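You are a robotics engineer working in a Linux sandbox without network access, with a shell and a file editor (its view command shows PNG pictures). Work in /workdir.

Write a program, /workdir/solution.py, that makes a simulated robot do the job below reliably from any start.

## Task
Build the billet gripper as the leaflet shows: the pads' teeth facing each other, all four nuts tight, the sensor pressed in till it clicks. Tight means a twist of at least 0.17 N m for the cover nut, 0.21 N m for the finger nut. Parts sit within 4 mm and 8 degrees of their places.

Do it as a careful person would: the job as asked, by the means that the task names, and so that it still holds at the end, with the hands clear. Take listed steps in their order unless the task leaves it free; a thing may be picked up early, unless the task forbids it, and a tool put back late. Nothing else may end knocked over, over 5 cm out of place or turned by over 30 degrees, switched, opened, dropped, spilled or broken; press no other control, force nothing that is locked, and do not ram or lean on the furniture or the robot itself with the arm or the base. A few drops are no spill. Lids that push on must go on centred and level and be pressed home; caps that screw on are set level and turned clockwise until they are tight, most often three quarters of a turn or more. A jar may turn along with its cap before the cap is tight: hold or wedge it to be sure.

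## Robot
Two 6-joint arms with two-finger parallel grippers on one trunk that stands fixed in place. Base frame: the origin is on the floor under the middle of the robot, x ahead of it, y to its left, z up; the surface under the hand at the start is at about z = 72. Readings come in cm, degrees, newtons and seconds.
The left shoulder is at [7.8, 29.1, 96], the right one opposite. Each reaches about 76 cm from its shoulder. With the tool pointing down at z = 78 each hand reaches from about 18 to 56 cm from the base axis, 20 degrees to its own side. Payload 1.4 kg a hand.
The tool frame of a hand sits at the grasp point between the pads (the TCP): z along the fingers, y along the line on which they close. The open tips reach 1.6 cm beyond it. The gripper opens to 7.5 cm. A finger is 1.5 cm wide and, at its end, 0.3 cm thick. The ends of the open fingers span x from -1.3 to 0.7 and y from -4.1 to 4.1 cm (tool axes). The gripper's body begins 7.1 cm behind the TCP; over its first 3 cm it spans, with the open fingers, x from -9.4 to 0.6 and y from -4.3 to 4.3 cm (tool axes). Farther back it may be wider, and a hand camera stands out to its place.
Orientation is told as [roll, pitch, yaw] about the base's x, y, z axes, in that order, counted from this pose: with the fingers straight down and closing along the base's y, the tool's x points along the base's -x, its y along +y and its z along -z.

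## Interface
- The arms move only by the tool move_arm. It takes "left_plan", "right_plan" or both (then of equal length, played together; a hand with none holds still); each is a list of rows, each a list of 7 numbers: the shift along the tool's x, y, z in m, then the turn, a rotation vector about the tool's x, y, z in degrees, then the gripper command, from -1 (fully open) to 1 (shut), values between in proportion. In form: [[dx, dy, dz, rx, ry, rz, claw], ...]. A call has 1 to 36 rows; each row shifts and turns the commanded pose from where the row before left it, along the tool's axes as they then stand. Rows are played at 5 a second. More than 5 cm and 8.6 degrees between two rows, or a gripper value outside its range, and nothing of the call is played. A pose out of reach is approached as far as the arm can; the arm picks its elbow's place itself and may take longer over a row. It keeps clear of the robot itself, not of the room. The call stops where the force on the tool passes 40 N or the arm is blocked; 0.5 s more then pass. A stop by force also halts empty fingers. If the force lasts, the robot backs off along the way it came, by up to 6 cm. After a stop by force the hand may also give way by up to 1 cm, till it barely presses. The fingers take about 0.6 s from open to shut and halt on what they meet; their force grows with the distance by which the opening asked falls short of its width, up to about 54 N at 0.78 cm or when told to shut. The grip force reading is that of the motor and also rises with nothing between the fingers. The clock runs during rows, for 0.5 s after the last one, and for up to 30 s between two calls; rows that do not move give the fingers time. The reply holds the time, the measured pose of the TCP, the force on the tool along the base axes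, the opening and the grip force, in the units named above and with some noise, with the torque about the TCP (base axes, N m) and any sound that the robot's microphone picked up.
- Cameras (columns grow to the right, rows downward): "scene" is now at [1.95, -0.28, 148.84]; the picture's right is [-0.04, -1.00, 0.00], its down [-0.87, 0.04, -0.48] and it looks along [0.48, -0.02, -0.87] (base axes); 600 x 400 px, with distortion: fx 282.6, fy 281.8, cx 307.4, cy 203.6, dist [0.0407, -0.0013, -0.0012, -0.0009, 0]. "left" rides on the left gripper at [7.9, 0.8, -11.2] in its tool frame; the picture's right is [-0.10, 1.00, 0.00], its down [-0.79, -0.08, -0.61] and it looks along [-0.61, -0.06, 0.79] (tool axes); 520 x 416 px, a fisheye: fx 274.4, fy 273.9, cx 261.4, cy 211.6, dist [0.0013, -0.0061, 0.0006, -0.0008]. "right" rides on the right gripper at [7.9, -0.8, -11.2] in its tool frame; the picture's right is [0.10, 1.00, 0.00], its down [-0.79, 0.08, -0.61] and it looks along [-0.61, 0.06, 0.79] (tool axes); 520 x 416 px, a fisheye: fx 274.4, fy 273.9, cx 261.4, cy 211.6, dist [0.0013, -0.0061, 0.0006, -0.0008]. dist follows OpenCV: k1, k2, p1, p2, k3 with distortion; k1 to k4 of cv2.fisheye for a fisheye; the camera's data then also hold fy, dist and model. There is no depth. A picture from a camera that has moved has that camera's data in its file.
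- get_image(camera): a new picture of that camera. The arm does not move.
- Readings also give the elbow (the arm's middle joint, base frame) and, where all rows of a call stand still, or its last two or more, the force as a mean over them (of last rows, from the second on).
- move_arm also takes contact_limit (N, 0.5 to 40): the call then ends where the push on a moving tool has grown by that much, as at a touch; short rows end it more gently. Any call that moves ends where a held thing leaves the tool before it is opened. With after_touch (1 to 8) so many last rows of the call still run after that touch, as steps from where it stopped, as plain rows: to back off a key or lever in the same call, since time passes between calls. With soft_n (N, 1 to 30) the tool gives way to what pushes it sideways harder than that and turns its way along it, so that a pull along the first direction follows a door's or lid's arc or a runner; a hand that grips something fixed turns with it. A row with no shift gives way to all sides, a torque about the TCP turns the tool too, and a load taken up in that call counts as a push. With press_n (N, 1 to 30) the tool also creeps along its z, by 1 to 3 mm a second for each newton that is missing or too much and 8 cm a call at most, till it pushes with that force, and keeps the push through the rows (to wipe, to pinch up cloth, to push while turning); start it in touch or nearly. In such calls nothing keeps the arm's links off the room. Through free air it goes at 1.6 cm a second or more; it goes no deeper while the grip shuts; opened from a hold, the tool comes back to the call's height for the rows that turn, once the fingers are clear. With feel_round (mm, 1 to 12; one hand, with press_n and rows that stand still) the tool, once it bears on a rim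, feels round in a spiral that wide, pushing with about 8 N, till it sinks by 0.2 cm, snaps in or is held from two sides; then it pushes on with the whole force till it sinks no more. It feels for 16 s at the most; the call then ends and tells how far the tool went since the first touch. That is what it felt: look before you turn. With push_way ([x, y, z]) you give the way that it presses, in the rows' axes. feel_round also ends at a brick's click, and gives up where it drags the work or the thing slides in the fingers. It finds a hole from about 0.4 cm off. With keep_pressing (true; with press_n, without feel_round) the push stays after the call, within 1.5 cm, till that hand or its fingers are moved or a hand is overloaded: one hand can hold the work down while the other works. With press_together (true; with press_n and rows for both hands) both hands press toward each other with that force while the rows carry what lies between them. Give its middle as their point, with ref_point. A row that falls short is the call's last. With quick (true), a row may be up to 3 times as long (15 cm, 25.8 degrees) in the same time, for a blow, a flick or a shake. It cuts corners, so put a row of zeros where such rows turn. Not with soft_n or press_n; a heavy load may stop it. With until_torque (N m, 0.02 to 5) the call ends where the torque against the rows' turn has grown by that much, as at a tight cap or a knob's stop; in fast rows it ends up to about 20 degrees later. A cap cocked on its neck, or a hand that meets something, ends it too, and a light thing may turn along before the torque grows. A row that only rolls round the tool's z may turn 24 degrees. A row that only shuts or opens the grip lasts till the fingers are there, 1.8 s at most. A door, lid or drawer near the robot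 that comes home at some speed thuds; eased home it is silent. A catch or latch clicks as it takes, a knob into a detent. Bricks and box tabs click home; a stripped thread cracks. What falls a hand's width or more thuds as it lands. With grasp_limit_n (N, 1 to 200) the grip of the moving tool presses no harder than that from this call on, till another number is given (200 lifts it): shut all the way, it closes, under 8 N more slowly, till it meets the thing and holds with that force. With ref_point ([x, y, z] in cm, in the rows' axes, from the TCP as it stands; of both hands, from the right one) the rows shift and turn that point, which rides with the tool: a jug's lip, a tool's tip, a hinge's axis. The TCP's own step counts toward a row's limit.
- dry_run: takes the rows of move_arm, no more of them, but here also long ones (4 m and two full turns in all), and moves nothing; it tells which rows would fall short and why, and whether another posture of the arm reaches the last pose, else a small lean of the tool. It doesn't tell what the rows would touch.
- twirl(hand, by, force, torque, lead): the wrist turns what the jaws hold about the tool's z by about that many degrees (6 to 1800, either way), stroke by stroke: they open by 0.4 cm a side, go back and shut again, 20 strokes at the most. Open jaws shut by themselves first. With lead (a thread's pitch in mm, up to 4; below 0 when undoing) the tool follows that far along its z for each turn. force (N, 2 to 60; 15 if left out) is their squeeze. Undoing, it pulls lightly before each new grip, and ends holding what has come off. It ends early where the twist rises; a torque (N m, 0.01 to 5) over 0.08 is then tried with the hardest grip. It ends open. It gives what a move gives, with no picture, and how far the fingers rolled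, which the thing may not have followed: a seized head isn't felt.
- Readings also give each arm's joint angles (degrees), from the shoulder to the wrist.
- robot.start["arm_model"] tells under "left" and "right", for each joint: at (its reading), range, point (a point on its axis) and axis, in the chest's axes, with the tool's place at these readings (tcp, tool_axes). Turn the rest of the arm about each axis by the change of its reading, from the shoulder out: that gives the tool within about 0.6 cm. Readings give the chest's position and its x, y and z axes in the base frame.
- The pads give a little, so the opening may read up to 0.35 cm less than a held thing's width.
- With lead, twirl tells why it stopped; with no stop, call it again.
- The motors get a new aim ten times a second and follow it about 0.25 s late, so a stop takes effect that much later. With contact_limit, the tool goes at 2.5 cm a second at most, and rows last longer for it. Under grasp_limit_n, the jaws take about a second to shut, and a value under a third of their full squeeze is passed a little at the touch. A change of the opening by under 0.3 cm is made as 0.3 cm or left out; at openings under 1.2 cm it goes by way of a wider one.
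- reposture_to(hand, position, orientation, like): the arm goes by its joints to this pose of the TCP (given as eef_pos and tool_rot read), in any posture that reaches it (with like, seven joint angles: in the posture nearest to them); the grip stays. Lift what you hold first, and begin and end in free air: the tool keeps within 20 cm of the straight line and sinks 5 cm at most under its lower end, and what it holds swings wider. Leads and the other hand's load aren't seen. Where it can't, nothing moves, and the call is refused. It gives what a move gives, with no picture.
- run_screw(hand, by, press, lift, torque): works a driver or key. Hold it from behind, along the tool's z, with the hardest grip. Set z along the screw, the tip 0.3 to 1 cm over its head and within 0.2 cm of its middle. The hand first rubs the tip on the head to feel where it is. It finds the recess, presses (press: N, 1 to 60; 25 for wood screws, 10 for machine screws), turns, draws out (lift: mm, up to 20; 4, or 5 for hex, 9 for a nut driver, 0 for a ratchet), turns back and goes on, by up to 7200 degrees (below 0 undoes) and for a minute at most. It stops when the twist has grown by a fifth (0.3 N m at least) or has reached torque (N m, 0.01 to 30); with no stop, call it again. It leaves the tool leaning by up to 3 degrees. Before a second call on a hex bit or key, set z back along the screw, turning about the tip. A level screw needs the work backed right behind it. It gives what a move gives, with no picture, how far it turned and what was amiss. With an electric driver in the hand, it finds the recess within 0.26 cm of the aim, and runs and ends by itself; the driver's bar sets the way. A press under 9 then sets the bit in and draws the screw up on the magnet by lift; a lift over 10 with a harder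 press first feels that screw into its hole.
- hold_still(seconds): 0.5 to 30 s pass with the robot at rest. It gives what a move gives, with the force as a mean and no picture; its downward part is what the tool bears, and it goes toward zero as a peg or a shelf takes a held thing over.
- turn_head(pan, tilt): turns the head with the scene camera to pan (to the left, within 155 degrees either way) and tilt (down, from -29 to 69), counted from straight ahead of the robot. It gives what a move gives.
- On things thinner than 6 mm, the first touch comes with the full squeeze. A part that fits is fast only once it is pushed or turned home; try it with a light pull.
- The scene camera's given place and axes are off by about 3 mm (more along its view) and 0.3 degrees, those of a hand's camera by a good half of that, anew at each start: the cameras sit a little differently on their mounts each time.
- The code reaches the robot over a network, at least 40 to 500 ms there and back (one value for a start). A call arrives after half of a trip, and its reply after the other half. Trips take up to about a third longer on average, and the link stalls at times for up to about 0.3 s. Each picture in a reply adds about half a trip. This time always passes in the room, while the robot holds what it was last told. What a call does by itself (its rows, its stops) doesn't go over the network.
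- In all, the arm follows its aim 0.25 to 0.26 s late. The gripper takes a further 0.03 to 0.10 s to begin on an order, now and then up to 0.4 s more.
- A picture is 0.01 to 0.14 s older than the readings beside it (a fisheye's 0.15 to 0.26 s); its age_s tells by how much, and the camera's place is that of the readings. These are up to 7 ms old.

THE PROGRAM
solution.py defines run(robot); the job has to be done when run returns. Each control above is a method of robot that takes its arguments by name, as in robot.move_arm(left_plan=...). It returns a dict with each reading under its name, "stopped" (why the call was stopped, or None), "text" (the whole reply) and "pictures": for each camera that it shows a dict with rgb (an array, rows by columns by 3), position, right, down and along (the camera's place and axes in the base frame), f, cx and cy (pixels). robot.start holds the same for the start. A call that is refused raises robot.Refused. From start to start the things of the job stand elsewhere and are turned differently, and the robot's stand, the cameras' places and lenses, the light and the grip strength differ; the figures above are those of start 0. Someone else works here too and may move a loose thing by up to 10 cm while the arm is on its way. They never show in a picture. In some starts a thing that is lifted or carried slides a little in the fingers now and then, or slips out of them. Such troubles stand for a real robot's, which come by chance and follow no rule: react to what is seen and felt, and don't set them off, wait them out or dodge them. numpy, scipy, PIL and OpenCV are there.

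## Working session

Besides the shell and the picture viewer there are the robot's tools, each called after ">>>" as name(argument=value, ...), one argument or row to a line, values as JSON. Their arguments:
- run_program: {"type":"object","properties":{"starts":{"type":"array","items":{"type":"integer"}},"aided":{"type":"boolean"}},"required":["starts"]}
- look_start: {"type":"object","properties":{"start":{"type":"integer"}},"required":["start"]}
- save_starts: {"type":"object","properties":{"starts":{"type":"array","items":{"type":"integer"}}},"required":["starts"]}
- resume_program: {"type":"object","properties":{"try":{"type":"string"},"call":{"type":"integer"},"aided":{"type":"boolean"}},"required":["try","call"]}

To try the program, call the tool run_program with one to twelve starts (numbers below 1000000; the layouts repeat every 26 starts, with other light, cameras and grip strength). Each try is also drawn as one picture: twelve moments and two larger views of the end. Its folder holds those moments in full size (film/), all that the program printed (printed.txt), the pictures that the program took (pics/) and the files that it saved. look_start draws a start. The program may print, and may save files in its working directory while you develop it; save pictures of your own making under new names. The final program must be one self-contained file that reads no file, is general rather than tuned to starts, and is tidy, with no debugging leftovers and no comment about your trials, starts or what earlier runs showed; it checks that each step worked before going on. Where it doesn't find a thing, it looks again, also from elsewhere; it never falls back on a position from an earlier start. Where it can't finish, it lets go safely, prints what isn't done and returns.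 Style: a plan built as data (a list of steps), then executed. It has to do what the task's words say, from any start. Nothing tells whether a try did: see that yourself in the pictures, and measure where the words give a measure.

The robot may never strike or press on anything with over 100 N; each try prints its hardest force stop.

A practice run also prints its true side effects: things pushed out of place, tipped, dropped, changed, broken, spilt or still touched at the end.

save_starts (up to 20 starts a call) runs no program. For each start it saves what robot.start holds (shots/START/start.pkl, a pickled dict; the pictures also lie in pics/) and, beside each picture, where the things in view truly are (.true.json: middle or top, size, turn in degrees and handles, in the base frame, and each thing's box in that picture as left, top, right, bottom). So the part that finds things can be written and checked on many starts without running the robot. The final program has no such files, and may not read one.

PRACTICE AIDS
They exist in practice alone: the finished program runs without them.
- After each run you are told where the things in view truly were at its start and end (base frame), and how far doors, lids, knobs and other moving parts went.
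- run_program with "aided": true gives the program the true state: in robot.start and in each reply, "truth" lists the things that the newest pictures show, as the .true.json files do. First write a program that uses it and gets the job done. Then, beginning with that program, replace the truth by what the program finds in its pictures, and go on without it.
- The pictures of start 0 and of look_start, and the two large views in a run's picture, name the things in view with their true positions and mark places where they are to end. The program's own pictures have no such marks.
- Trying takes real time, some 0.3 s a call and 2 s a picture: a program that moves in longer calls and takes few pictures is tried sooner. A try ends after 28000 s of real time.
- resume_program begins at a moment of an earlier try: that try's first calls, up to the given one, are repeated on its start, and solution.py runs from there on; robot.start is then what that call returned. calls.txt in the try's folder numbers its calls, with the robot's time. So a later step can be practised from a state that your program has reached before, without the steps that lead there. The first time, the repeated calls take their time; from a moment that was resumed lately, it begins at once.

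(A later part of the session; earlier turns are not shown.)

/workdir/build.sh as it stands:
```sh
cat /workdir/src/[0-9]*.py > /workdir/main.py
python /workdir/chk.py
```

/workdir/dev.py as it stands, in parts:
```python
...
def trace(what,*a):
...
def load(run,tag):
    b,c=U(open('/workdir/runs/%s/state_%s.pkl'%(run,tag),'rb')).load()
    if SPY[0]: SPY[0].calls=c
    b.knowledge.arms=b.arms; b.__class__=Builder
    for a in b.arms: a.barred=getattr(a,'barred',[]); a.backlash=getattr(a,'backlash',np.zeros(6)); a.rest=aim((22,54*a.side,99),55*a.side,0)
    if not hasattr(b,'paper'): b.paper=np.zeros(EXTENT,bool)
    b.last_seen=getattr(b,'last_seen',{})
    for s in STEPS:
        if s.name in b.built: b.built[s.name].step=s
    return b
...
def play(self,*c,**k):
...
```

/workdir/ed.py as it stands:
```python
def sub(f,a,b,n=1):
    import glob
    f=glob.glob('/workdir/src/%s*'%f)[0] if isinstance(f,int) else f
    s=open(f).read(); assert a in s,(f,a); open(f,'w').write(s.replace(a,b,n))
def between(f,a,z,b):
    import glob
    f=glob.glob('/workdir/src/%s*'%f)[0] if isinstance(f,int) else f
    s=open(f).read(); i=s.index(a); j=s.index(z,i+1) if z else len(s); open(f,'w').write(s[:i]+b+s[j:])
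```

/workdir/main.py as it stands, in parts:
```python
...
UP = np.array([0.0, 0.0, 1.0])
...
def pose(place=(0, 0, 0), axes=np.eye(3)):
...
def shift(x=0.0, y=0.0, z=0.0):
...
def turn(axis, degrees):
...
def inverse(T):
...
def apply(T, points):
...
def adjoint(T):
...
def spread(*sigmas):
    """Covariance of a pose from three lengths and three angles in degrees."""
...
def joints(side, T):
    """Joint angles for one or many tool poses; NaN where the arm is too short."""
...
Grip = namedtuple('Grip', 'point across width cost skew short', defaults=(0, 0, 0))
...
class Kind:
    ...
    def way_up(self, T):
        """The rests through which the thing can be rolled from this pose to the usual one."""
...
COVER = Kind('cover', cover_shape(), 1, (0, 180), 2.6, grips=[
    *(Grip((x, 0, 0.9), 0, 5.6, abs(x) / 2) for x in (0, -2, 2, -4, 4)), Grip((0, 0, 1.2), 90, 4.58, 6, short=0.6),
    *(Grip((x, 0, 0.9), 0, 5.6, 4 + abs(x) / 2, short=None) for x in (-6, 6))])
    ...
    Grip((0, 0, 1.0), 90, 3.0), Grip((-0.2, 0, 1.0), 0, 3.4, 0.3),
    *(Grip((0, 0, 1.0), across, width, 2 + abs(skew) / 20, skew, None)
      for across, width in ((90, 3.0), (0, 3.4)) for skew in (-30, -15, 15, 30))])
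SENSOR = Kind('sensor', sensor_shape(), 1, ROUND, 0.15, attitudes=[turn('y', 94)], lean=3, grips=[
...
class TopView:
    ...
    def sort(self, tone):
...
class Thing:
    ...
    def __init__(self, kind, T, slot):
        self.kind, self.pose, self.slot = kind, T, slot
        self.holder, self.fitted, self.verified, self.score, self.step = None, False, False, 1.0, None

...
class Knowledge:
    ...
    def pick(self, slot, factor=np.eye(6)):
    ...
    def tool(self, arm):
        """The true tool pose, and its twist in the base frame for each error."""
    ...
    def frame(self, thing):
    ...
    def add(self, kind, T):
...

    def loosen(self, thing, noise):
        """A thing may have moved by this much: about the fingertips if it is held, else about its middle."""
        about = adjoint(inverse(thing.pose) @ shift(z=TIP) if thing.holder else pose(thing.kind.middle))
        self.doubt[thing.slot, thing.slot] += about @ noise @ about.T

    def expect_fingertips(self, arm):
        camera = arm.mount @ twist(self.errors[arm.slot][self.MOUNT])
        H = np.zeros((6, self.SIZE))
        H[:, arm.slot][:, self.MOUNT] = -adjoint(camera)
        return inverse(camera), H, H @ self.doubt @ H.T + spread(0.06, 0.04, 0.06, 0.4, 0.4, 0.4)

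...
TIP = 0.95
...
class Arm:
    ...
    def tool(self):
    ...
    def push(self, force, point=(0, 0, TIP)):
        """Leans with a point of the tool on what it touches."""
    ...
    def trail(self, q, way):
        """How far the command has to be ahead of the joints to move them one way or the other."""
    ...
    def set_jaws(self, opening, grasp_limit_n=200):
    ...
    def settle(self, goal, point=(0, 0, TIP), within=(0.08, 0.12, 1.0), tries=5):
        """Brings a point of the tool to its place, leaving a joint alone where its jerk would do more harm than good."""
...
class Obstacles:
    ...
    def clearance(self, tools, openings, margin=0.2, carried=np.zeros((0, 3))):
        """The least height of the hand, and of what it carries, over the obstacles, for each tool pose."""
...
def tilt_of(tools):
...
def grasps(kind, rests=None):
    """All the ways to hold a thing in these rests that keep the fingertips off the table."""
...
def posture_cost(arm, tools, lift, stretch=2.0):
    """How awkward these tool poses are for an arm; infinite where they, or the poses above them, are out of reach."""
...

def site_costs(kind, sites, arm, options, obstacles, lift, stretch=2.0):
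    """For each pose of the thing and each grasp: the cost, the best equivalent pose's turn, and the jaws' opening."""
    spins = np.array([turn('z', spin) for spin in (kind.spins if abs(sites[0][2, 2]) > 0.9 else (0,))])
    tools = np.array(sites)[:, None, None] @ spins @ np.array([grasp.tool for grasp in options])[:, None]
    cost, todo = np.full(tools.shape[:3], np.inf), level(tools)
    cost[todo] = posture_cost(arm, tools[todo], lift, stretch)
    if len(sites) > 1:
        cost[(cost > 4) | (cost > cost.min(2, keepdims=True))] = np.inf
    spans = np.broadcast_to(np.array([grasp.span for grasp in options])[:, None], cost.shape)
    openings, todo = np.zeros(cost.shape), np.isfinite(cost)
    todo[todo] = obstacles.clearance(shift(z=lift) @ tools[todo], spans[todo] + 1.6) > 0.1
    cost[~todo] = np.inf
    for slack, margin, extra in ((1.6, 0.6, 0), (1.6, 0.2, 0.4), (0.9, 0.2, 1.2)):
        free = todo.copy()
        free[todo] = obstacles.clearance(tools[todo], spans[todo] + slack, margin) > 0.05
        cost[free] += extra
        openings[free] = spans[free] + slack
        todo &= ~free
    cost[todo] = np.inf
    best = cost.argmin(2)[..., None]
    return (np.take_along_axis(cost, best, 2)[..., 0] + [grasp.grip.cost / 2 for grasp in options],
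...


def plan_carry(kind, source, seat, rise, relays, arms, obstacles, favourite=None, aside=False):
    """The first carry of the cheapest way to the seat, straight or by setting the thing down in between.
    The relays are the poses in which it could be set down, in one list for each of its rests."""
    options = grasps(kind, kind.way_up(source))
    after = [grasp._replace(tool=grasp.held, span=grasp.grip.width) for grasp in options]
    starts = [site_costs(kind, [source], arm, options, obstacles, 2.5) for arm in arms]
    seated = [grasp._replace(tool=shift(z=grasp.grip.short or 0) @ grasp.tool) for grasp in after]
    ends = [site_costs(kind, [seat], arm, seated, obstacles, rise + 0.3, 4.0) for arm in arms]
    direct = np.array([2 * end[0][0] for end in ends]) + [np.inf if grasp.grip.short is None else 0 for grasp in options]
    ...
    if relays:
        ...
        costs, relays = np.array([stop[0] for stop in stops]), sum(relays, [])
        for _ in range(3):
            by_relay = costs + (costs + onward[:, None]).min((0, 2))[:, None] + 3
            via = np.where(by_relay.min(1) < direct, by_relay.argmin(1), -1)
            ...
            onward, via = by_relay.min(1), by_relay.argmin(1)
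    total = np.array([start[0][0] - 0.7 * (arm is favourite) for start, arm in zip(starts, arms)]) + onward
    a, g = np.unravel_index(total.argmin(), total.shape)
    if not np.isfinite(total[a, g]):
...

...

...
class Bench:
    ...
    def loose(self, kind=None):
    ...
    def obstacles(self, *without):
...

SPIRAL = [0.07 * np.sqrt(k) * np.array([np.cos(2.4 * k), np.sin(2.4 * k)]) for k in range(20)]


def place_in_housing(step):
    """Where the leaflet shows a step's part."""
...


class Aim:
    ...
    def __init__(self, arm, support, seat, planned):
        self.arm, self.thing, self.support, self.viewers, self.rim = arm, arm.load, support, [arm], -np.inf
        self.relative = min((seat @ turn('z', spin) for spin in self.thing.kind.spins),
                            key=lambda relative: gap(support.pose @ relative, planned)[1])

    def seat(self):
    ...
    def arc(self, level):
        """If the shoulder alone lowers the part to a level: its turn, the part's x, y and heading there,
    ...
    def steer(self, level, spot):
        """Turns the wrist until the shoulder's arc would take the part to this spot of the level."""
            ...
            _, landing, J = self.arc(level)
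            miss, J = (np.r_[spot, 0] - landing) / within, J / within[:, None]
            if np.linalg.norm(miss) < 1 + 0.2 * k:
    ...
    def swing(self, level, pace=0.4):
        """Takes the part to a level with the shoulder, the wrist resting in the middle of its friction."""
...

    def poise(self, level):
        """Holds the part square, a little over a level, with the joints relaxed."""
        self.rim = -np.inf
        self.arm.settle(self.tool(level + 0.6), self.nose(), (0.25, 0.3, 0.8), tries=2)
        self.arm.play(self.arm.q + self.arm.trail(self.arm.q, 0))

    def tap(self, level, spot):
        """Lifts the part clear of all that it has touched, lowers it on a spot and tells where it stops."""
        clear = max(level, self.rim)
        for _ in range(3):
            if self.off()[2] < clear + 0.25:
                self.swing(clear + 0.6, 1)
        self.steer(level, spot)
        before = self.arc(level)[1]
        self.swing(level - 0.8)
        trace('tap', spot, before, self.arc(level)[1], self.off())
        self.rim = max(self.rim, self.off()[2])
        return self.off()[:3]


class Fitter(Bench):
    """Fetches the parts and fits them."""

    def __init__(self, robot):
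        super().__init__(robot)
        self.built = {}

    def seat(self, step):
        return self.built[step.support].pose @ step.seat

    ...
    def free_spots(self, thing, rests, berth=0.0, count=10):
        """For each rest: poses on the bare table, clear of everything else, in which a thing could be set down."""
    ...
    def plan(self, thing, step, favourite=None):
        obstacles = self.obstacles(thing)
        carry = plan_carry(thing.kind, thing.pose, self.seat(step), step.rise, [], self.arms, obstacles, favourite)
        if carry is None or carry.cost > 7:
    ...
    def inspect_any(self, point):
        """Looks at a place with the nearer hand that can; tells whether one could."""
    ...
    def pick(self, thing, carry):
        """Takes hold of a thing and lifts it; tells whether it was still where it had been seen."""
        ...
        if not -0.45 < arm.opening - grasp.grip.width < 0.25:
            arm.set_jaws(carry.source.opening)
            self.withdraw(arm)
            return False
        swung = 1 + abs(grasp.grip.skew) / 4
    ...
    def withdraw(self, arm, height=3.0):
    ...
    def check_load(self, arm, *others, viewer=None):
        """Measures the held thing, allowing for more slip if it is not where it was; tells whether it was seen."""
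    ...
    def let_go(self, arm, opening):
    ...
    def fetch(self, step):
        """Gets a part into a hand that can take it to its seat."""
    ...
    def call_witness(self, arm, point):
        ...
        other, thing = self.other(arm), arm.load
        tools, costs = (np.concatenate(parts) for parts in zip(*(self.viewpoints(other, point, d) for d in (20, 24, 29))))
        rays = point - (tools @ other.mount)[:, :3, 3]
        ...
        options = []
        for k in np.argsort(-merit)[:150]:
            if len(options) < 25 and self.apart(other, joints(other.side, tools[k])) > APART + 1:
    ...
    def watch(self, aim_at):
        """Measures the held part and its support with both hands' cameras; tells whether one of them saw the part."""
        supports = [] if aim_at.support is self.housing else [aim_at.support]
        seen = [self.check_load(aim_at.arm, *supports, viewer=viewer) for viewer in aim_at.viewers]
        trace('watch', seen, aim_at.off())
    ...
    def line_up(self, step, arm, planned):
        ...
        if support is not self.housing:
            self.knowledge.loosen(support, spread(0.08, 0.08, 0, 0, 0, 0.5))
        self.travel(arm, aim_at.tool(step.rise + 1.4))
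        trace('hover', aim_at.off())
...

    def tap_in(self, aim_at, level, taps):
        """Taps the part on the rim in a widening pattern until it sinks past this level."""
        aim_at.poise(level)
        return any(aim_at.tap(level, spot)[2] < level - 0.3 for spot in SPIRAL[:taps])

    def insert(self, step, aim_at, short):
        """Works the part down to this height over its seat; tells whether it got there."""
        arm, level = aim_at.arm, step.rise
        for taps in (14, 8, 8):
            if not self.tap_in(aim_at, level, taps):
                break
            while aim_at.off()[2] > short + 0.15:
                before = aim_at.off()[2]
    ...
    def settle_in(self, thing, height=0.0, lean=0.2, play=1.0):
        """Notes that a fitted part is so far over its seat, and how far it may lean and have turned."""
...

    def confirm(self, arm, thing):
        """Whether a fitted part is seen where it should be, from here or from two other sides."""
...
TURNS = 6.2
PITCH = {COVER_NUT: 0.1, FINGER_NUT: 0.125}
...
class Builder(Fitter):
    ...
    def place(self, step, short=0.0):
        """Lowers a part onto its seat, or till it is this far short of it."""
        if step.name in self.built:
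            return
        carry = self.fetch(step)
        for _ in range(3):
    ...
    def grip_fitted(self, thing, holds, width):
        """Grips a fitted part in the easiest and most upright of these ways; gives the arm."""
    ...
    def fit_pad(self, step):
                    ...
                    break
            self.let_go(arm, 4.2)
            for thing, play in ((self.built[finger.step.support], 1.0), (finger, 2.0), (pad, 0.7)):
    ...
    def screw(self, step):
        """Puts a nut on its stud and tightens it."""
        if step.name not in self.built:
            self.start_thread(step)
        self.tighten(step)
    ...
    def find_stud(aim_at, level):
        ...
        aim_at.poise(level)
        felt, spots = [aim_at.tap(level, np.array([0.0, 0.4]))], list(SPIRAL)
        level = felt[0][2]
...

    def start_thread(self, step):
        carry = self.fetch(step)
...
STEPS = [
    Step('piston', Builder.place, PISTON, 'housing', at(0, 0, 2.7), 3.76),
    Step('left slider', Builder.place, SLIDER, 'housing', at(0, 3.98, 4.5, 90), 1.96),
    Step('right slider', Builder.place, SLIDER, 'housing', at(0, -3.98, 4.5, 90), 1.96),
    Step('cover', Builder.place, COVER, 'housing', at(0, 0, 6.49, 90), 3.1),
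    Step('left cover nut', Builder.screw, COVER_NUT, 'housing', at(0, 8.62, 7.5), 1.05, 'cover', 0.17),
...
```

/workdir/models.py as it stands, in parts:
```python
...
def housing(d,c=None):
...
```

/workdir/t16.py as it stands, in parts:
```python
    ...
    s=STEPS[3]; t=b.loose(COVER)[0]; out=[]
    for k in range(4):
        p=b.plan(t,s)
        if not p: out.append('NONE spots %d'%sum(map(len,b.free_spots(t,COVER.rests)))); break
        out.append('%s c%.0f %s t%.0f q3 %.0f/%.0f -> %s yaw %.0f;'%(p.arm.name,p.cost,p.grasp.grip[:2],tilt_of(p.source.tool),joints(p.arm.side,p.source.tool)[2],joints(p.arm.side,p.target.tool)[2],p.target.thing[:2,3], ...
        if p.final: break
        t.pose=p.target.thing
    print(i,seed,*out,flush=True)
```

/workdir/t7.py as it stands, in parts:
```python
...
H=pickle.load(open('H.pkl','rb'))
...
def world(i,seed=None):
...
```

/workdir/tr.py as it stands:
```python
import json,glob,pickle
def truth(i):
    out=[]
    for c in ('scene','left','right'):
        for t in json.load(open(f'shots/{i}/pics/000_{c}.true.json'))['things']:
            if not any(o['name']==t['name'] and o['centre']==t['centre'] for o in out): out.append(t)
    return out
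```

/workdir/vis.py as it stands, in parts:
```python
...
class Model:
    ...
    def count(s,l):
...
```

```bash
cd /workdir; rm -rf src_045; cp -r src src_045; cat > e1.py <<'E'
from ed import *
# pad: diagonal grips
sub(2,"""    *(Grip((0, 0, 1.0), across, width, 2 + abs(skew) / 20, skew, None)
      for across, width in ((90, 3.0), (0, 3.4)) for skew in (-30, -15, 15, 30))])""",
"""    *(Grip((0, 0, 1.0), side * across, 4.45, 3 + abs(across - 41) / 10, short=None) for across in (31, 41, 51) for side in (1, -1))])""")
# riders
between(4,"    def loosen(self","    def expect_fingertips",'''    def loosen(self, thing, noise, *riders):
        """A thing may have moved, with what rides on it: about the fingertips if it is held, else about its middle."""
        pivot = shift(z=TIP) if thing.holder else thing.pose @ pose(thing.kind.middle)
        J = sum(self.pick(moved.slot, adjoint(inverse(moved.pose) @ pivot).T) for moved in (thing, *riders))
        self.doubt += J.T @ noise @ J

''')
between(7,"SPIRAL =","def place_in_housing","""SPOTS = np.mgrid[-0.7:0.71:0.035, -0.7:0.71:0.035].reshape(2, -1).T
SUPPORT_PLAY = spread(0.15, 0.06, 0, 0, 0, 0.7)


""")
sub(7,"""        self.arm, self.thing, self.support, self.viewers, self.rim = arm, arm.load, support, [arm], -np.inf
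""","""        self.arm, self.thing, self.support, self.viewers, self.marks = arm, arm.load, support, [arm], []
        self.rim, self.drift, self.chances = -np.inf, np.zeros(3), None
""")
sub(7,"miss, J = (np.r_[spot, 0] - landing) / within","miss, J = (np.r_[spot, 0] - self.drift - landing) / within")
between(7,"    def poise(self","class Fitter",'''    def poise(self, level):
        """Holds the part square, a little over a level, with the joints relaxed, and weighs where its seat may be."""
        self.arm.settle(self.tool(level + 0.6), self.nose(), (0.25, 0.3, 0.8), tries=2)
        self.arm.play(self.arm.q + self.arm.trail(self.arm.q, 0))
        knowledge, nose = self.arm.knowledge, pose(apply(self.seat(), self.thing.kind.nose))
        J = (adjoint(inverse(nose)) @ (knowledge.frame(self.thing)[1] - knowledge.frame(self.support)[1]))[:2]
        doubt = J @ knowledge.doubt @ J.T + 0.08 ** 2 * np.eye(2)
        trace('poise', np.sqrt(np.diag(doubt)))
        self.rim, self.chances = -np.inf, (1 + (SPOTS @ np.linalg.inv(doubt) * SPOTS).sum(1) / 5) ** -3

    def tap(self, level, spot=None):
        """Lifts the part clear of all that it has touched, lowers it on a spot or the likeliest one, and tells where it stops."""
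        clear = max(level, self.rim)
        for _ in range(3):
            if self.off()[2] < clear + 0.25:
                self.swing(clear + 0.6, 1)
        spot = SPOTS[self.chances.argmax()] if spot is None else spot
        self.steer(level, spot)
        meant = self.arc(level)[1]
        self.swing(level - 0.8)
        stop = self.off()[:3]
        trace('tap', spot, meant, self.arc(level)[1], self.off())
        self.drift += 0.4 * (np.clip(self.arc(level)[1] - meant, -0.5, 0.5) - self.drift)
        self.chances *= 1 - 0.9 * np.exp(-((SPOTS - stop[:2]) ** 2).sum(1) / 0.12 ** 2)
        self.rim = max(self.rim, stop[2])
        return stop


''')
sub(7,"for d in (20, 24, 29))))","for d in (20, 24, 29, 35, 42))))")
sub(7,"for k in np.argsort(-merit)[:150]:","for k in np.argsort(-merit)[:250]:")
sub(7,"""        supports = [] if aim_at.support is self.housing else [aim_at.support]
        seen = [self.check_load(aim_at.arm, *supports, viewer=viewer) for viewer in aim_at.viewers]""",
"""        seen = [self.check_load(aim_at.arm, *aim_at.marks, viewer=viewer) for viewer in aim_at.viewers]""")
sub(7,"""            self.knowledge.loosen(support, spread(0.08, 0.08, 0, 0, 0, 0.5))
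""","""            riders = [self.built[step.clamps]] if step.clamps else []
            self.knowledge.loosen(support, SUPPORT_PLAY, *riders)
            aim_at.marks = [support, *riders]
""")
between(7,"    def tap_in(self","    def insert(self","")
sub(7,"""            if not self.tap_in(aim_at, level, taps):
                break
""","""            aim_at.poise(level)
            if not any(aim_at.tap(level)[2] < level - 0.3 for _ in range(taps)):
                break
""")
sub(7,'''        """Works the part down to this height over its seat; tells whether it got there."""''','''        """Taps the part on the rim till it sinks, and works it down to this height over its seat; tells whether it got there."""''')
sub(7,"""    def confirm(self, arm, thing):""",'''    def reclaim(self, step, height):
        """Whether the step's part is on its seat: fitted before, or lost over it and seen to have landed there."""
        point = apply(self.seat(step), step.kind.nose)
        if step.name not in self.built and np.linalg.norm(self.last_seen.get(step.kind, np.inf) - point) < 6:
            picture = self.inspect_any(point)
            thing = self.knowledge.add(step.kind, self.seat(step))
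            thing.fitted, thing.step = True, step
            self.settle_in(thing, height, max(thing.kind.lean, 1))
            if picture and self.confirm(picture.arm, thing):
                self.built[step.name] = thing
            else:
                self.knowledge.things.remove(thing)
        return step.name in self.built

    def confirm(self, arm, thing):''')
sub(8,"""        if step.name in self.built:
            return
        carry = self.fetch(step)""","""        if self.reclaim(step, short):
            return
        carry = self.fetch(step)""")
sub(8,"""        if step.name not in self.built:
            self.start_thread(step)""","""        if not self.reclaim(step, TURNS * PITCH[step.kind]):
            self.start_thread(step)""")
between(8,"        felt, spots = [aim_at.tap","    def start_thread",'''        felt = [aim_at.tap(level, (0, 0.4))]
        level = felt[0][2]
        for _ in range(24):
            felt.sort(key=lambda stop: stop[2])
            felt.append(aim_at.tap(level, felt.pop(0)[:2] if felt[0][2] < aim_at.rim - 0.24 else None))
            if felt[-1][2] < aim_at.rim - 0.24:
                return True
        return False

''')
between(8,"        for _ in range(3):\n            off = (inverse","            self.let_go(arm, 4.2)",'''        for k in range(4):
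            off = (inverse(self.housing.pose) @ pad.pose - place_in_housing(step))[1, 3]
            trace('pad off', off)
            if abs(off) < 0.2 + 0.04 * k:
                return
            arm = self.grip_fitted(pad, holds, 3.0)
            start, way = apply(arm.tool(), (0, 0, TIP)), -np.sign(off) * self.housing.pose[:3, 1]
            for force in np.arange(2, 14, 0.6):
                arm.push(force * way - 1.5 * UP)
                trace('straighten', force, apply(arm.tool(), (0, 0, TIP)) - start, arm.reply[arm.name + '_force'])
                if (apply(arm.tool(), (0, 0, TIP)) - start) @ way > abs(off) + 0.1 * (k + 1):
                    break
            arm.play(arm.q, pace=0.4)
''')
# memory of failed grips
sub(5,"def plan_carry(kind, source, seat, rise, relays, arms, obstacles, favourite=None, aside=False):",
      "def plan_carry(thing, seat, rise, relays, arms, obstacles, favourite=None, aside=False):")
sub(5,"""    options = grasps(kind, kind.way_up(source))
""","""    kind, source = thing.kind, thing.pose
    options = grasps(kind, kind.way_up(source))
""")
sub(5,"""for start, arm in zip(starts, arms)]) + onward
""","""for start, arm in zip(starts, arms)]) + onward \\
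        + [2 * thing.missed.count(grasp.grip) for grasp in options]
""")
sub(4,"self.kind, self.pose, self.slot = kind, T, slot","self.kind, self.pose, self.slot, self.missed = kind, T, slot, []")
sub(7,"plan_carry(thing.kind, thing.pose, ","plan_carry(thing, ",9)
sub(7,"""            arm.set_jaws(carry.source.opening)
            self.withdraw(arm)
            return False""","""            thing.missed.append(grasp.grip)
            arm.set_jaws(carry.source.opening)
            self.withdraw(arm)
            return False""")
sub(9,"tries=4","tries=6")
sub('dev.py',"    for s in STEPS:\n        if s.name in b.built: b.built[s.name].step=s","    for t in b.knowledge.things: t.missed=getattr(t,'missed',[])\n    for s in STEPS:\n        if s.name in b.built: b.built[s.name].step=s")
E
python e1.py && sh build.sh; grep -n "plan_carry" src/*.py t7.py t16.py | cut -c1-170; cat t7.py
```

```text
src/5_plan.py:120:def plan_carry(thing, seat, rise, relays, arms, obstacles, favourite=None, aside=False):
src/7_fit.py:138:        carry = plan_carry(thing, self.seat(step), step.rise, [], self.arms, obstacles, favourite)
src/7_fit.py:140:            carry = plan_carry(thing, self.seat(step), step.rise,
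src/7_fit.py:315:                    return plan_carry(thing, self.housing.pose @ place_in_housing(step), step.rise,
import pickle,sys,json,time
import main
from main import *
from tr import truth
NM={'wedge piston':PISTON,'cover plate':COVER,'jaw slider':SLIDER,'gripper finger':FINGER,'toothed pad':PAD,'cover nut':COVER_NUT,'finger nut':FINGER_NUT,'jaw sensor':SENSOR}
H=pickle.load(open('H.pkl','rb'))
class R:
    class Refused(Exception): pass
    def get_image(s,camera): return s.start
    def reposture_to(s,**k): raise s.Refused()
def world(i,seed=None):
    r=R(); r.start=pickle.load(open(f'shots/{i}/start.pkl','rb')); b=Builder(r); K=b.knowledge
    h=H[i].copy(); h[2,3]=72; b.housing=K.add(HOUSING,h); b.housing.fitted=True; b.built['housing']=b.housing; b.map_table(b.picture(None))
    m=np.zeros(EXTENT,np.uint8); fill(m,np.argwhere(b.top),1); bk,lf,_=np.moveaxis(apply(inverse(h),places()),-1,0); fr=bk[b.top].min(); b.top=((m>0)|((bk>fr)&(bk<15)&(np.abs(lf)<48)))&~b.paper
    K.add(BLOCK,h@shift(-4.3,-33))
    if seed is not None:
        g=np.random.default_rng(seed+100*i)
        for a in b.arms: K.errors[a.slot][:6]=g.normal(size=6)*Knowledge.ARM_SIGMAS[0]
    for t in truth(i):
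        if t['name'] in NM: k=NM[t['name']]; K.add(k,at(*t['centre'][:2],72,t['yaw']-90*(k is SENSOR))@k.rests[0])
    return b
def where(b,t): return 'at %s r%.0f yaw%.0f rel%s'%(t.centre()[:2].round(),min(np.hypot(*(t.centre()-shoulder(g))[:2]) for g in(1,-1)),np.arctan2(*t.pose[1::-1,2*(t.kind is SENSOR)])/RAD,apply(inverse(b.housing.pose),t.centre())[:2].round())
if __name__=='__main__':
  seed=None if sys.argv[1]=='-' else int(sys.argv[1])
  for i in map(int,sys.argv[2:]):
    b=world(i,seed); K=b.knowledge; t0=time.time(); out=[]
    for s in STEPS:
        k=s.kind; c=[(t,b.plan(t,s)) for t in b.loose(k)]
        if not c: out.append(k.name+' unseen'); t=K.add(k,np.eye(4))
        else:
            t,p=min(c,key=lambda x:x[1].cost if x[1] else 999)
            if p is None:
                ob=b.obstacles(t); a=[site_costs(k,[t.pose],a,grasps(k),ob,2.5)[0].min() for a in b.arms]; e=[site_costs(k,[b.seat(s)],a,grasps(k),ob,s.rise+.3)[0].min() for a in b.arms]
                o2=Obstacles([b.housing],[],72); c=[site_costs(k,[t.pose],a,grasps(k),o2,2.5)[0].min() for a in b.arms]
                out.append('**%s NONE src %.1f (alone %.1f) seat %.1f %s**'%(k.name,min(a),min(c),min(e),where(b,t)))
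            else:
                rm=min(p.arm.room_at(p.source.tool),p.arm.room_at(shift(z=2.5)@p.source.tool))
                if p.cost>12 or joints(p.arm.side,p.source.tool)[2]<40: out.append('%s %s%s t%.0f c%.0f q3=%.0f g%.1f r%.0f;'%(k.name,p.arm.name[0].upper(),'' if p.final else '~',tilt_of(p.source.tool),p.cost,joints(p.arm.side,p.source.tool)[2],p.grasp.grip.cost,np.hypot(*(t.centre()-shoulder(p.arm.side))[:2])))
        t.pose=b.seat(s); t.fitted=True; t.step=s; b.built[s.name]=t
    print(i,' '.join(out),'%.0fs'%(time.time()-t0),flush=True)
```

```bash
cd /workdir; cat t16.py; python t7.py - 18 6 7 15 20 2>&1 | cut -c1-600
```

```text
from t7 import *
np.set_printoptions(precision=1,suppress=True,linewidth=200)
for i in (1,8,18,24,10,16,25):
  for seed in (None,1,2):
    b=world(i,seed)
    for s in STEPS[:3]:
        t=b.loose(s.kind)[0] if b.loose(s.kind) else b.knowledge.add(s.kind,np.eye(4)); t.pose=b.seat(s); t.fitted=True; t.step=s; b.built[s.name]=t
    s=STEPS[3]; t=b.loose(COVER)[0]; out=[]
    for k in range(4):
        p=b.plan(t,s)
        if not p: out.append('NONE spots %d'%sum(map(len,b.free_spots(t,COVER.rests)))); break
        out.append('%s c%.0f %s t%.0f q3 %.0f/%.0f -> %s yaw %.0f;'%(p.arm.name,p.cost,p.grasp.grip[:2],tilt_of(p.source.tool),joints(p.arm.side,p.source.tool)[2],joints(p.arm.side,p.target.tool)[2],p.target.thing[:2,3],np.arctan2(*p.target.thing[1::-1,0])/RAD))
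        if p.final: break
        t.pose=p.target.thing
    print(i,seed,*out,flush=True)
18 **cover NONE src 0.2 (alone 0.2) seat 5.5 at [54. 31.] r48 yaw45 rel[-7. 32.]** cover nut R t55 c6 q3=35 g0.0 r67; **finger nut NONE src inf (alone 0.6) seat 0.5 at [54. -2.] r55 yaw55 rel[-7. -1.]** 15s
6 **sensor NONE src inf (alone inf) seat 2.4 at [ 76. -16.] r71 yaw-107 rel[ 25. -24.]** 23s
7  14s
15 slider R~ t65 c11 q3=37 g2.0 r73; **finger nut NONE src inf (alone 1.2) seat 0.0 at [58.  8.] r57 yaw38 rel[ 7. -6.]** 18s
20 **pad NONE src inf (alone 0.3) seat 0.1 at [43.  1.] r47 yaw-94 rel[-8. -3.]** 24s
```

```bash
cd /workdir; cat > t24.py <<'E'
from t7 import *
np.set_printoptions(precision=1,suppress=True,linewidth=200)
for i in (18,):
    b=world(i)
    print(b.housing.pose[:3,3])
    for s in STEPS[:3]:
        t=b.loose(s.kind)[0]; t.pose=b.seat(s); t.fitted=True; t.step=s; b.built[s.name]=t
    s=STEPS[3]; t=b.loose(COVER)[0]; ob=b.obstacles(t); G=grasps(COVER)
    after=[g._replace(tool=g.held,span=g.grip.width) for g in G]
    seated=[g._replace(tool=shift(z=g.grip.short or 0)@g.tool) for g in after]
    sp=b.free_spots(t,COVER.rests)[0]
    print(sorted({tuple(p[:2,3].round()) for p in sp}))
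    for a in b.arms:
        e=site_costs(COVER,[b.seat(s)],a,seated,ob,s.rise+.3,4.0)
        src=site_costs(COVER,[t.pose],a,G,ob,2.5)[0][0]
        rel=site_costs(COVER,sp,a,after,ob,3.0)[0]
        for k in np.argsort(e[0][0])[:8]:
            if np.isfinite(e[0][0][k]): T=b.seat(s)@e[1][0,k]@seated[k].tool; print(a.name,G[k].grip[:2],G[k].grip.short,'tilt %.0f'%tilt_of(T),'seat %.1f src %.1f relay %.1f'%(e[0][0][k],src[k],rel[:,k].min()),joints(a.side,T))
        print(a.name,'min src',src.min(),'relay',np.isfinite(rel).sum(), 'via src',(src+rel).min())
E
python t24.py; python -c "
import pickle;H=pickle.load(open('/workdir/H.pkl','rb'))
for i in range(26): print(i,H[i][:2,3].round(),end='; ')"
```

```text
[60.5 -1.  72. ]
[(np.float64(45.0), np.float64(-28.0)), (np.float64(48.0), np.float64(33.0)), (np.float64(52.0), np.float64(21.0)), (np.float64(55.0), np.float64(29.0)), (np.float64(55.0), np.float64(37.0)), (np.float64(62.0), np.float64(25.0)), (np.float64(62.0), np.float64(33.0)), (np.float64(65.0), np.float64(-24.0))]
left ((0, 0, 0.9), 0) 0 tilt 70 seat 6.6 src inf relay inf [ 16.3  78.   39.8  24.8  25.5 -49.7]
left ((0, 0, 0.9), 0) 0 tilt 75 seat 6.8 src inf relay inf [ 15.5  76.6  47.3  11.4  21.4 -43.2]
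left ((-2, 0, 0.9), 0) 0 tilt 70 seat 7.0 src inf relay inf [ 14.4  76.9  41.4  27.7  24.4 -53.4]
left ((-4, 0, 0.9), 0) 0 tilt 75 seat 7.5 src inf relay inf [ 11.6  75.3  48.4  19.9  18.8 -52. ]
left ((-4, 0, 0.9), 0) 0 tilt 70 seat 7.6 src inf relay inf [ 12.4  76.4  41.8  31.6  23.3 -57.6]
left ((-2, 0, 0.9), 0) 0 tilt 65 seat 7.7 src inf relay inf [ 15.3  79.3  32.9  38.6  29.  -57.3]
left ((0, 0, 0.9), 0) 0 tilt 65 seat 7.8 src inf relay inf [ 17.2  81.1  29.6  37.1  30.  -53.9]
left ((-4, 0, 0.9), 0) 0 tilt 65 seat 8.1 src inf relay inf [ 13.3  78.3  34.4  41.2  28.1 -61. ]
left min src 0.15168199839335922 relay 7039 via src 0.16373930519972194
right ((0, 0, 0.9), 0) 0 tilt 70 seat 6.3 src inf relay inf [ 14.4  76.4  42.6  26.4  24.5 -52.8]
right ((0, 0, 0.9), 0) 0 tilt 75 seat 6.7 src inf relay inf [ 13.6  75.2  49.4  13.8  20.2 -46.7]
right ((-2, 0, 0.9), 0) 0 tilt 70 seat 6.9 src inf relay inf [ 12.4  75.8  43.1  30.2  23.5 -56.9]
right ((0, 0, 0.9), 0) 0 tilt 65 seat 6.9 src inf relay inf [ 15.3  78.5  34.5  37.3  29.1 -56.8]
right ((-2, 0, 0.9), 0) 0 tilt 65 seat 7.3 src inf relay inf [ 13.4  77.5  36.   39.9  28.2 -60.4]
right ((-4, 0, 0.9), 0) 0 tilt 70 seat 7.6 src inf relay inf [ 10.4  75.8  42.5  35.   22.5 -61.5]
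right ((-4, 0, 0.9), 0) 0 tilt 75 seat 7.6 src inf relay inf [  9.5  74.9  48.5  24.5  17.8 -56.6]
right ((-4, 0, 0.9), 0) 0 tilt 65 seat 7.8 src inf relay inf [ 11.3  77.2  36.3  43.4  27.4 -64.3]
right min src inf relay 261 via src inf
0 [51. -1.]; 1 [51.  4.]; 2 [51.  9.]; 3 [56.  4.]; 4 [56. -5.]; 5 [56. 15.]; 6 [51.  9.]; 7 [51. -1.]; 8 [56. 14.]; 9 [56.  4.]; 10 [ 46. -40.]; 11 [52. -6.]; 12 [50.  9.]; 13 [50. 14.]; 14 [51. 14.]; 15 [51. 15.]; 16 [ 53. -33.]; 17 [51.  9.]; 18 [60. -1.]; 19 [51. 14.]; 20 [51.  4.]; 21 [56. -1.]; 22 [51.  9.]; 23 [52. 15.]; 24 [51.  4.]; 25 [50. -8.]; 
```

```bash
cd /workdir; cat >> t24.py <<'E'
    print('bridge')
    for a in b.arms:
        e=site_costs(COVER,[b.seat(s)],a,seated,ob,s.rise+.3,4.0)
        for k,g in enumerate(G):
            if g.grip.across==90:
                out=[]
                for sp_ in (0,180):
                    T=b.seat(s)@turn('z',sp_)@seated[k].tool
                    out.append('pc %.1f q3 %.0f/%.0f clr %.2f %.2f'%(posture_cost(a,T[None],s.rise+.3,4.)[0],joints(a.side,T)[2],joints(a.side,shift(z=3.4)@T)[2],ob.clearance(T[None],4.58+.9,.2)[0],ob.clearance((shift(z=3.4)@T)[None],4.58+1.6)[0]))
                if a.side<0 and tilt_of(g.tool)>0: print(a.name,'tilt %.0f'%tilt_of(g.tool),'%.1f'%e[0][0][k],out, 'tip z %.2f'%apply(g.tool,HAND[:TIP_POINTS,:3])[:,2].min())
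E
python t24.py | sed -n '/bridge/,$p'
```

```text
bridge
right tilt 0 inf ['pc inf q3 nan/nan clr -1.21 0.94', 'pc inf q3 nan/nan clr -1.21 0.94'] tip z 0.55
right tilt 5 inf ['pc inf q3 nan/nan clr -1.25 0.93', 'pc inf q3 nan/nan clr -1.25 0.93'] tip z 0.51
right tilt 10 inf ['pc inf q3 nan/nan clr -1.28 0.93', 'pc inf q3 nan/nan clr -1.28 0.87'] tip z 0.48
right tilt 15 inf ['pc inf q3 nan/nan clr -1.30 0.93', 'pc inf q3 nan/nan clr -1.30 0.85'] tip z 0.46
right tilt 20 inf ['pc inf q3 nan/nan clr -1.32 0.83', 'pc inf q3 nan/nan clr -1.32 0.83'] tip z 0.44
right tilt 25 inf ['pc inf q3 nan/nan clr -1.34 0.81', 'pc inf q3 nan/nan clr -1.34 0.81'] tip z 0.42
right tilt 30 inf ['pc inf q3 nan/nan clr -1.35 0.80', 'pc inf q3 nan/nan clr -1.35 0.80'] tip z 0.41
right tilt 35 inf ['pc inf q3 nan/nan clr -1.35 0.80', 'pc 5.0 q3 34/23 clr -1.35 0.80'] tip z 0.41
right tilt 40 inf ['pc inf q3 nan/nan clr -1.35 0.80', 'pc 1.9 q3 50/46 clr -1.35 0.80'] tip z 0.41
right tilt 45 inf ['pc inf q3 nan/nan clr -1.34 0.81', 'pc 1.3 q3 61/58 clr -1.34 0.81'] tip z 0.42
right tilt 50 inf ['pc inf q3 nan/nan clr -1.32 0.83', 'pc 1.4 q3 70/68 clr -1.32 0.83'] tip z 0.44
right tilt 55 inf ['pc inf q3 nan/nan clr -1.30 0.85', 'pc 1.7 q3 77/75 clr -1.30 0.89'] tip z 0.46
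right tilt 60 inf ['pc inf q3 nan/nan clr -1.27 0.88', 'pc 2.1 q3 83/82 clr -1.27 0.89'] tip z 0.49
right tilt 65 inf ['pc inf q3 nan/nan clr -1.26 0.89', 'pc 2.6 q3 87/87 clr -1.26 0.89'] tip z 0.50
```

```bash
cd /workdir; cat > e1.py <<'E'
from ed import *
sub(5,"def site_costs(kind, sites, arm, options, obstacles, lift, stretch=2.0):","def site_costs(kind, sites, arm, options, obstacles, lift, seating=False):")
sub(5,"posture_cost(arm, tools[todo], lift, stretch)","posture_cost(arm, tools[todo], lift, 4.0 if seating else 2.0)")
sub(5,"for slack, margin, extra in ((1.6, 0.6, 0), (1.6, 0.2, 0.4), (0.9, 0.2, 1.2)):","for slack, margin, extra in ((1.6, 0.6, 0), (1.6, 0.2, 0.4), (0.9, 0.2, 1.2), (0.45, 0, 2.0))[:3 + seating]:")
sub(5,"rise + 0.3, 4.0)","rise + 0.3, True)")
sub(2,"4.58, 6, short=0.6)","4.58, 6, short=0.75)")
E
python e1.py && sh build.sh; sed -i 's/,4.0)/,True)/; s/4.58+.9,.2/4.58+.45,0/' t24.py; python t24.py | sed -n '/bridge/,$p' | tail -8; sed -i 's/for seed in (None,1,2)/for seed in (1,)/; s/(1,8,18,24,10,16,25)/(18,3,4,5,8,9,21)/' t16.py; python t16.py
```

```text
right tilt 30 inf ['pc inf q3 nan/nan clr 0.10 0.95', 'pc inf q3 nan/nan clr 0.10 0.95'] tip z 0.41
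right tilt 35 10.3 ['pc inf q3 nan/nan clr 0.10 0.95', 'pc 5.3 q3 33/22 clr 0.10 0.95'] tip z 0.41
right tilt 40 6.9 ['pc inf q3 nan/nan clr 0.10 0.95', 'pc 1.9 q3 50/46 clr 0.10 0.95'] tip z 0.41
right tilt 45 6.3 ['pc inf q3 nan/nan clr 0.11 0.96', 'pc 1.3 q3 61/58 clr 0.11 0.96'] tip z 0.42
right tilt 50 6.4 ['pc inf q3 nan/nan clr 0.13 0.98', 'pc 1.4 q3 70/68 clr 0.13 0.98'] tip z 0.44
right tilt 55 6.7 ['pc inf q3 nan/nan clr 0.15 1.00', 'pc 1.7 q3 77/75 clr 0.15 1.04'] tip z 0.46
right tilt 60 7.1 ['pc inf q3 nan/nan clr 0.17 1.03', 'pc 2.1 q3 83/82 clr 0.17 1.04'] tip z 0.49
right tilt 65 7.6 ['pc inf q3 nan/nan clr 0.19 1.04', 'pc 2.6 q3 87/87 clr 0.19 1.04'] tip z 0.50
18 1 left c18 ((0, 0, 1.2), 90) t50 q3 109/65 -> [60.5 -1. ] yaw -90;
3 1 left c7 ((0, 0, 0.9), 0) t40 q3 69/48 -> [55.8  3.9] yaw -90;
4 1 left c10 ((0, 0, 0.9), 0) t10 q3 97/110 -> [40. 17.] yaw 40; right c6 ((0, 0, 0.9), 0) t40 q3 78/48 -> [56.  -5.5] yaw 90;
5 1 left c6 ((0, 0, 0.9), 0) t25 q3 52/48 -> [56.  14.5] yaw -90;
8 1 left c14 ((0, 0, 1.2), 90) t30 q3 50/82 -> [56.  14.4] yaw -91;
9 1 left c7 ((0, 0, 0.9), 0) t45 q3 120/51 -> [56.   3.6] yaw -90;
21 1 left c8 ((0, 0, 0.9), 0) t50 q3 86/47 -> [56.2 -1.1] yaw -90;
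```

```bash
cd /workdir; sed -i 's/short=0.75)/short=0.8)/' src/2_shapes.py; sh build.sh
```

```text
(no output)
```

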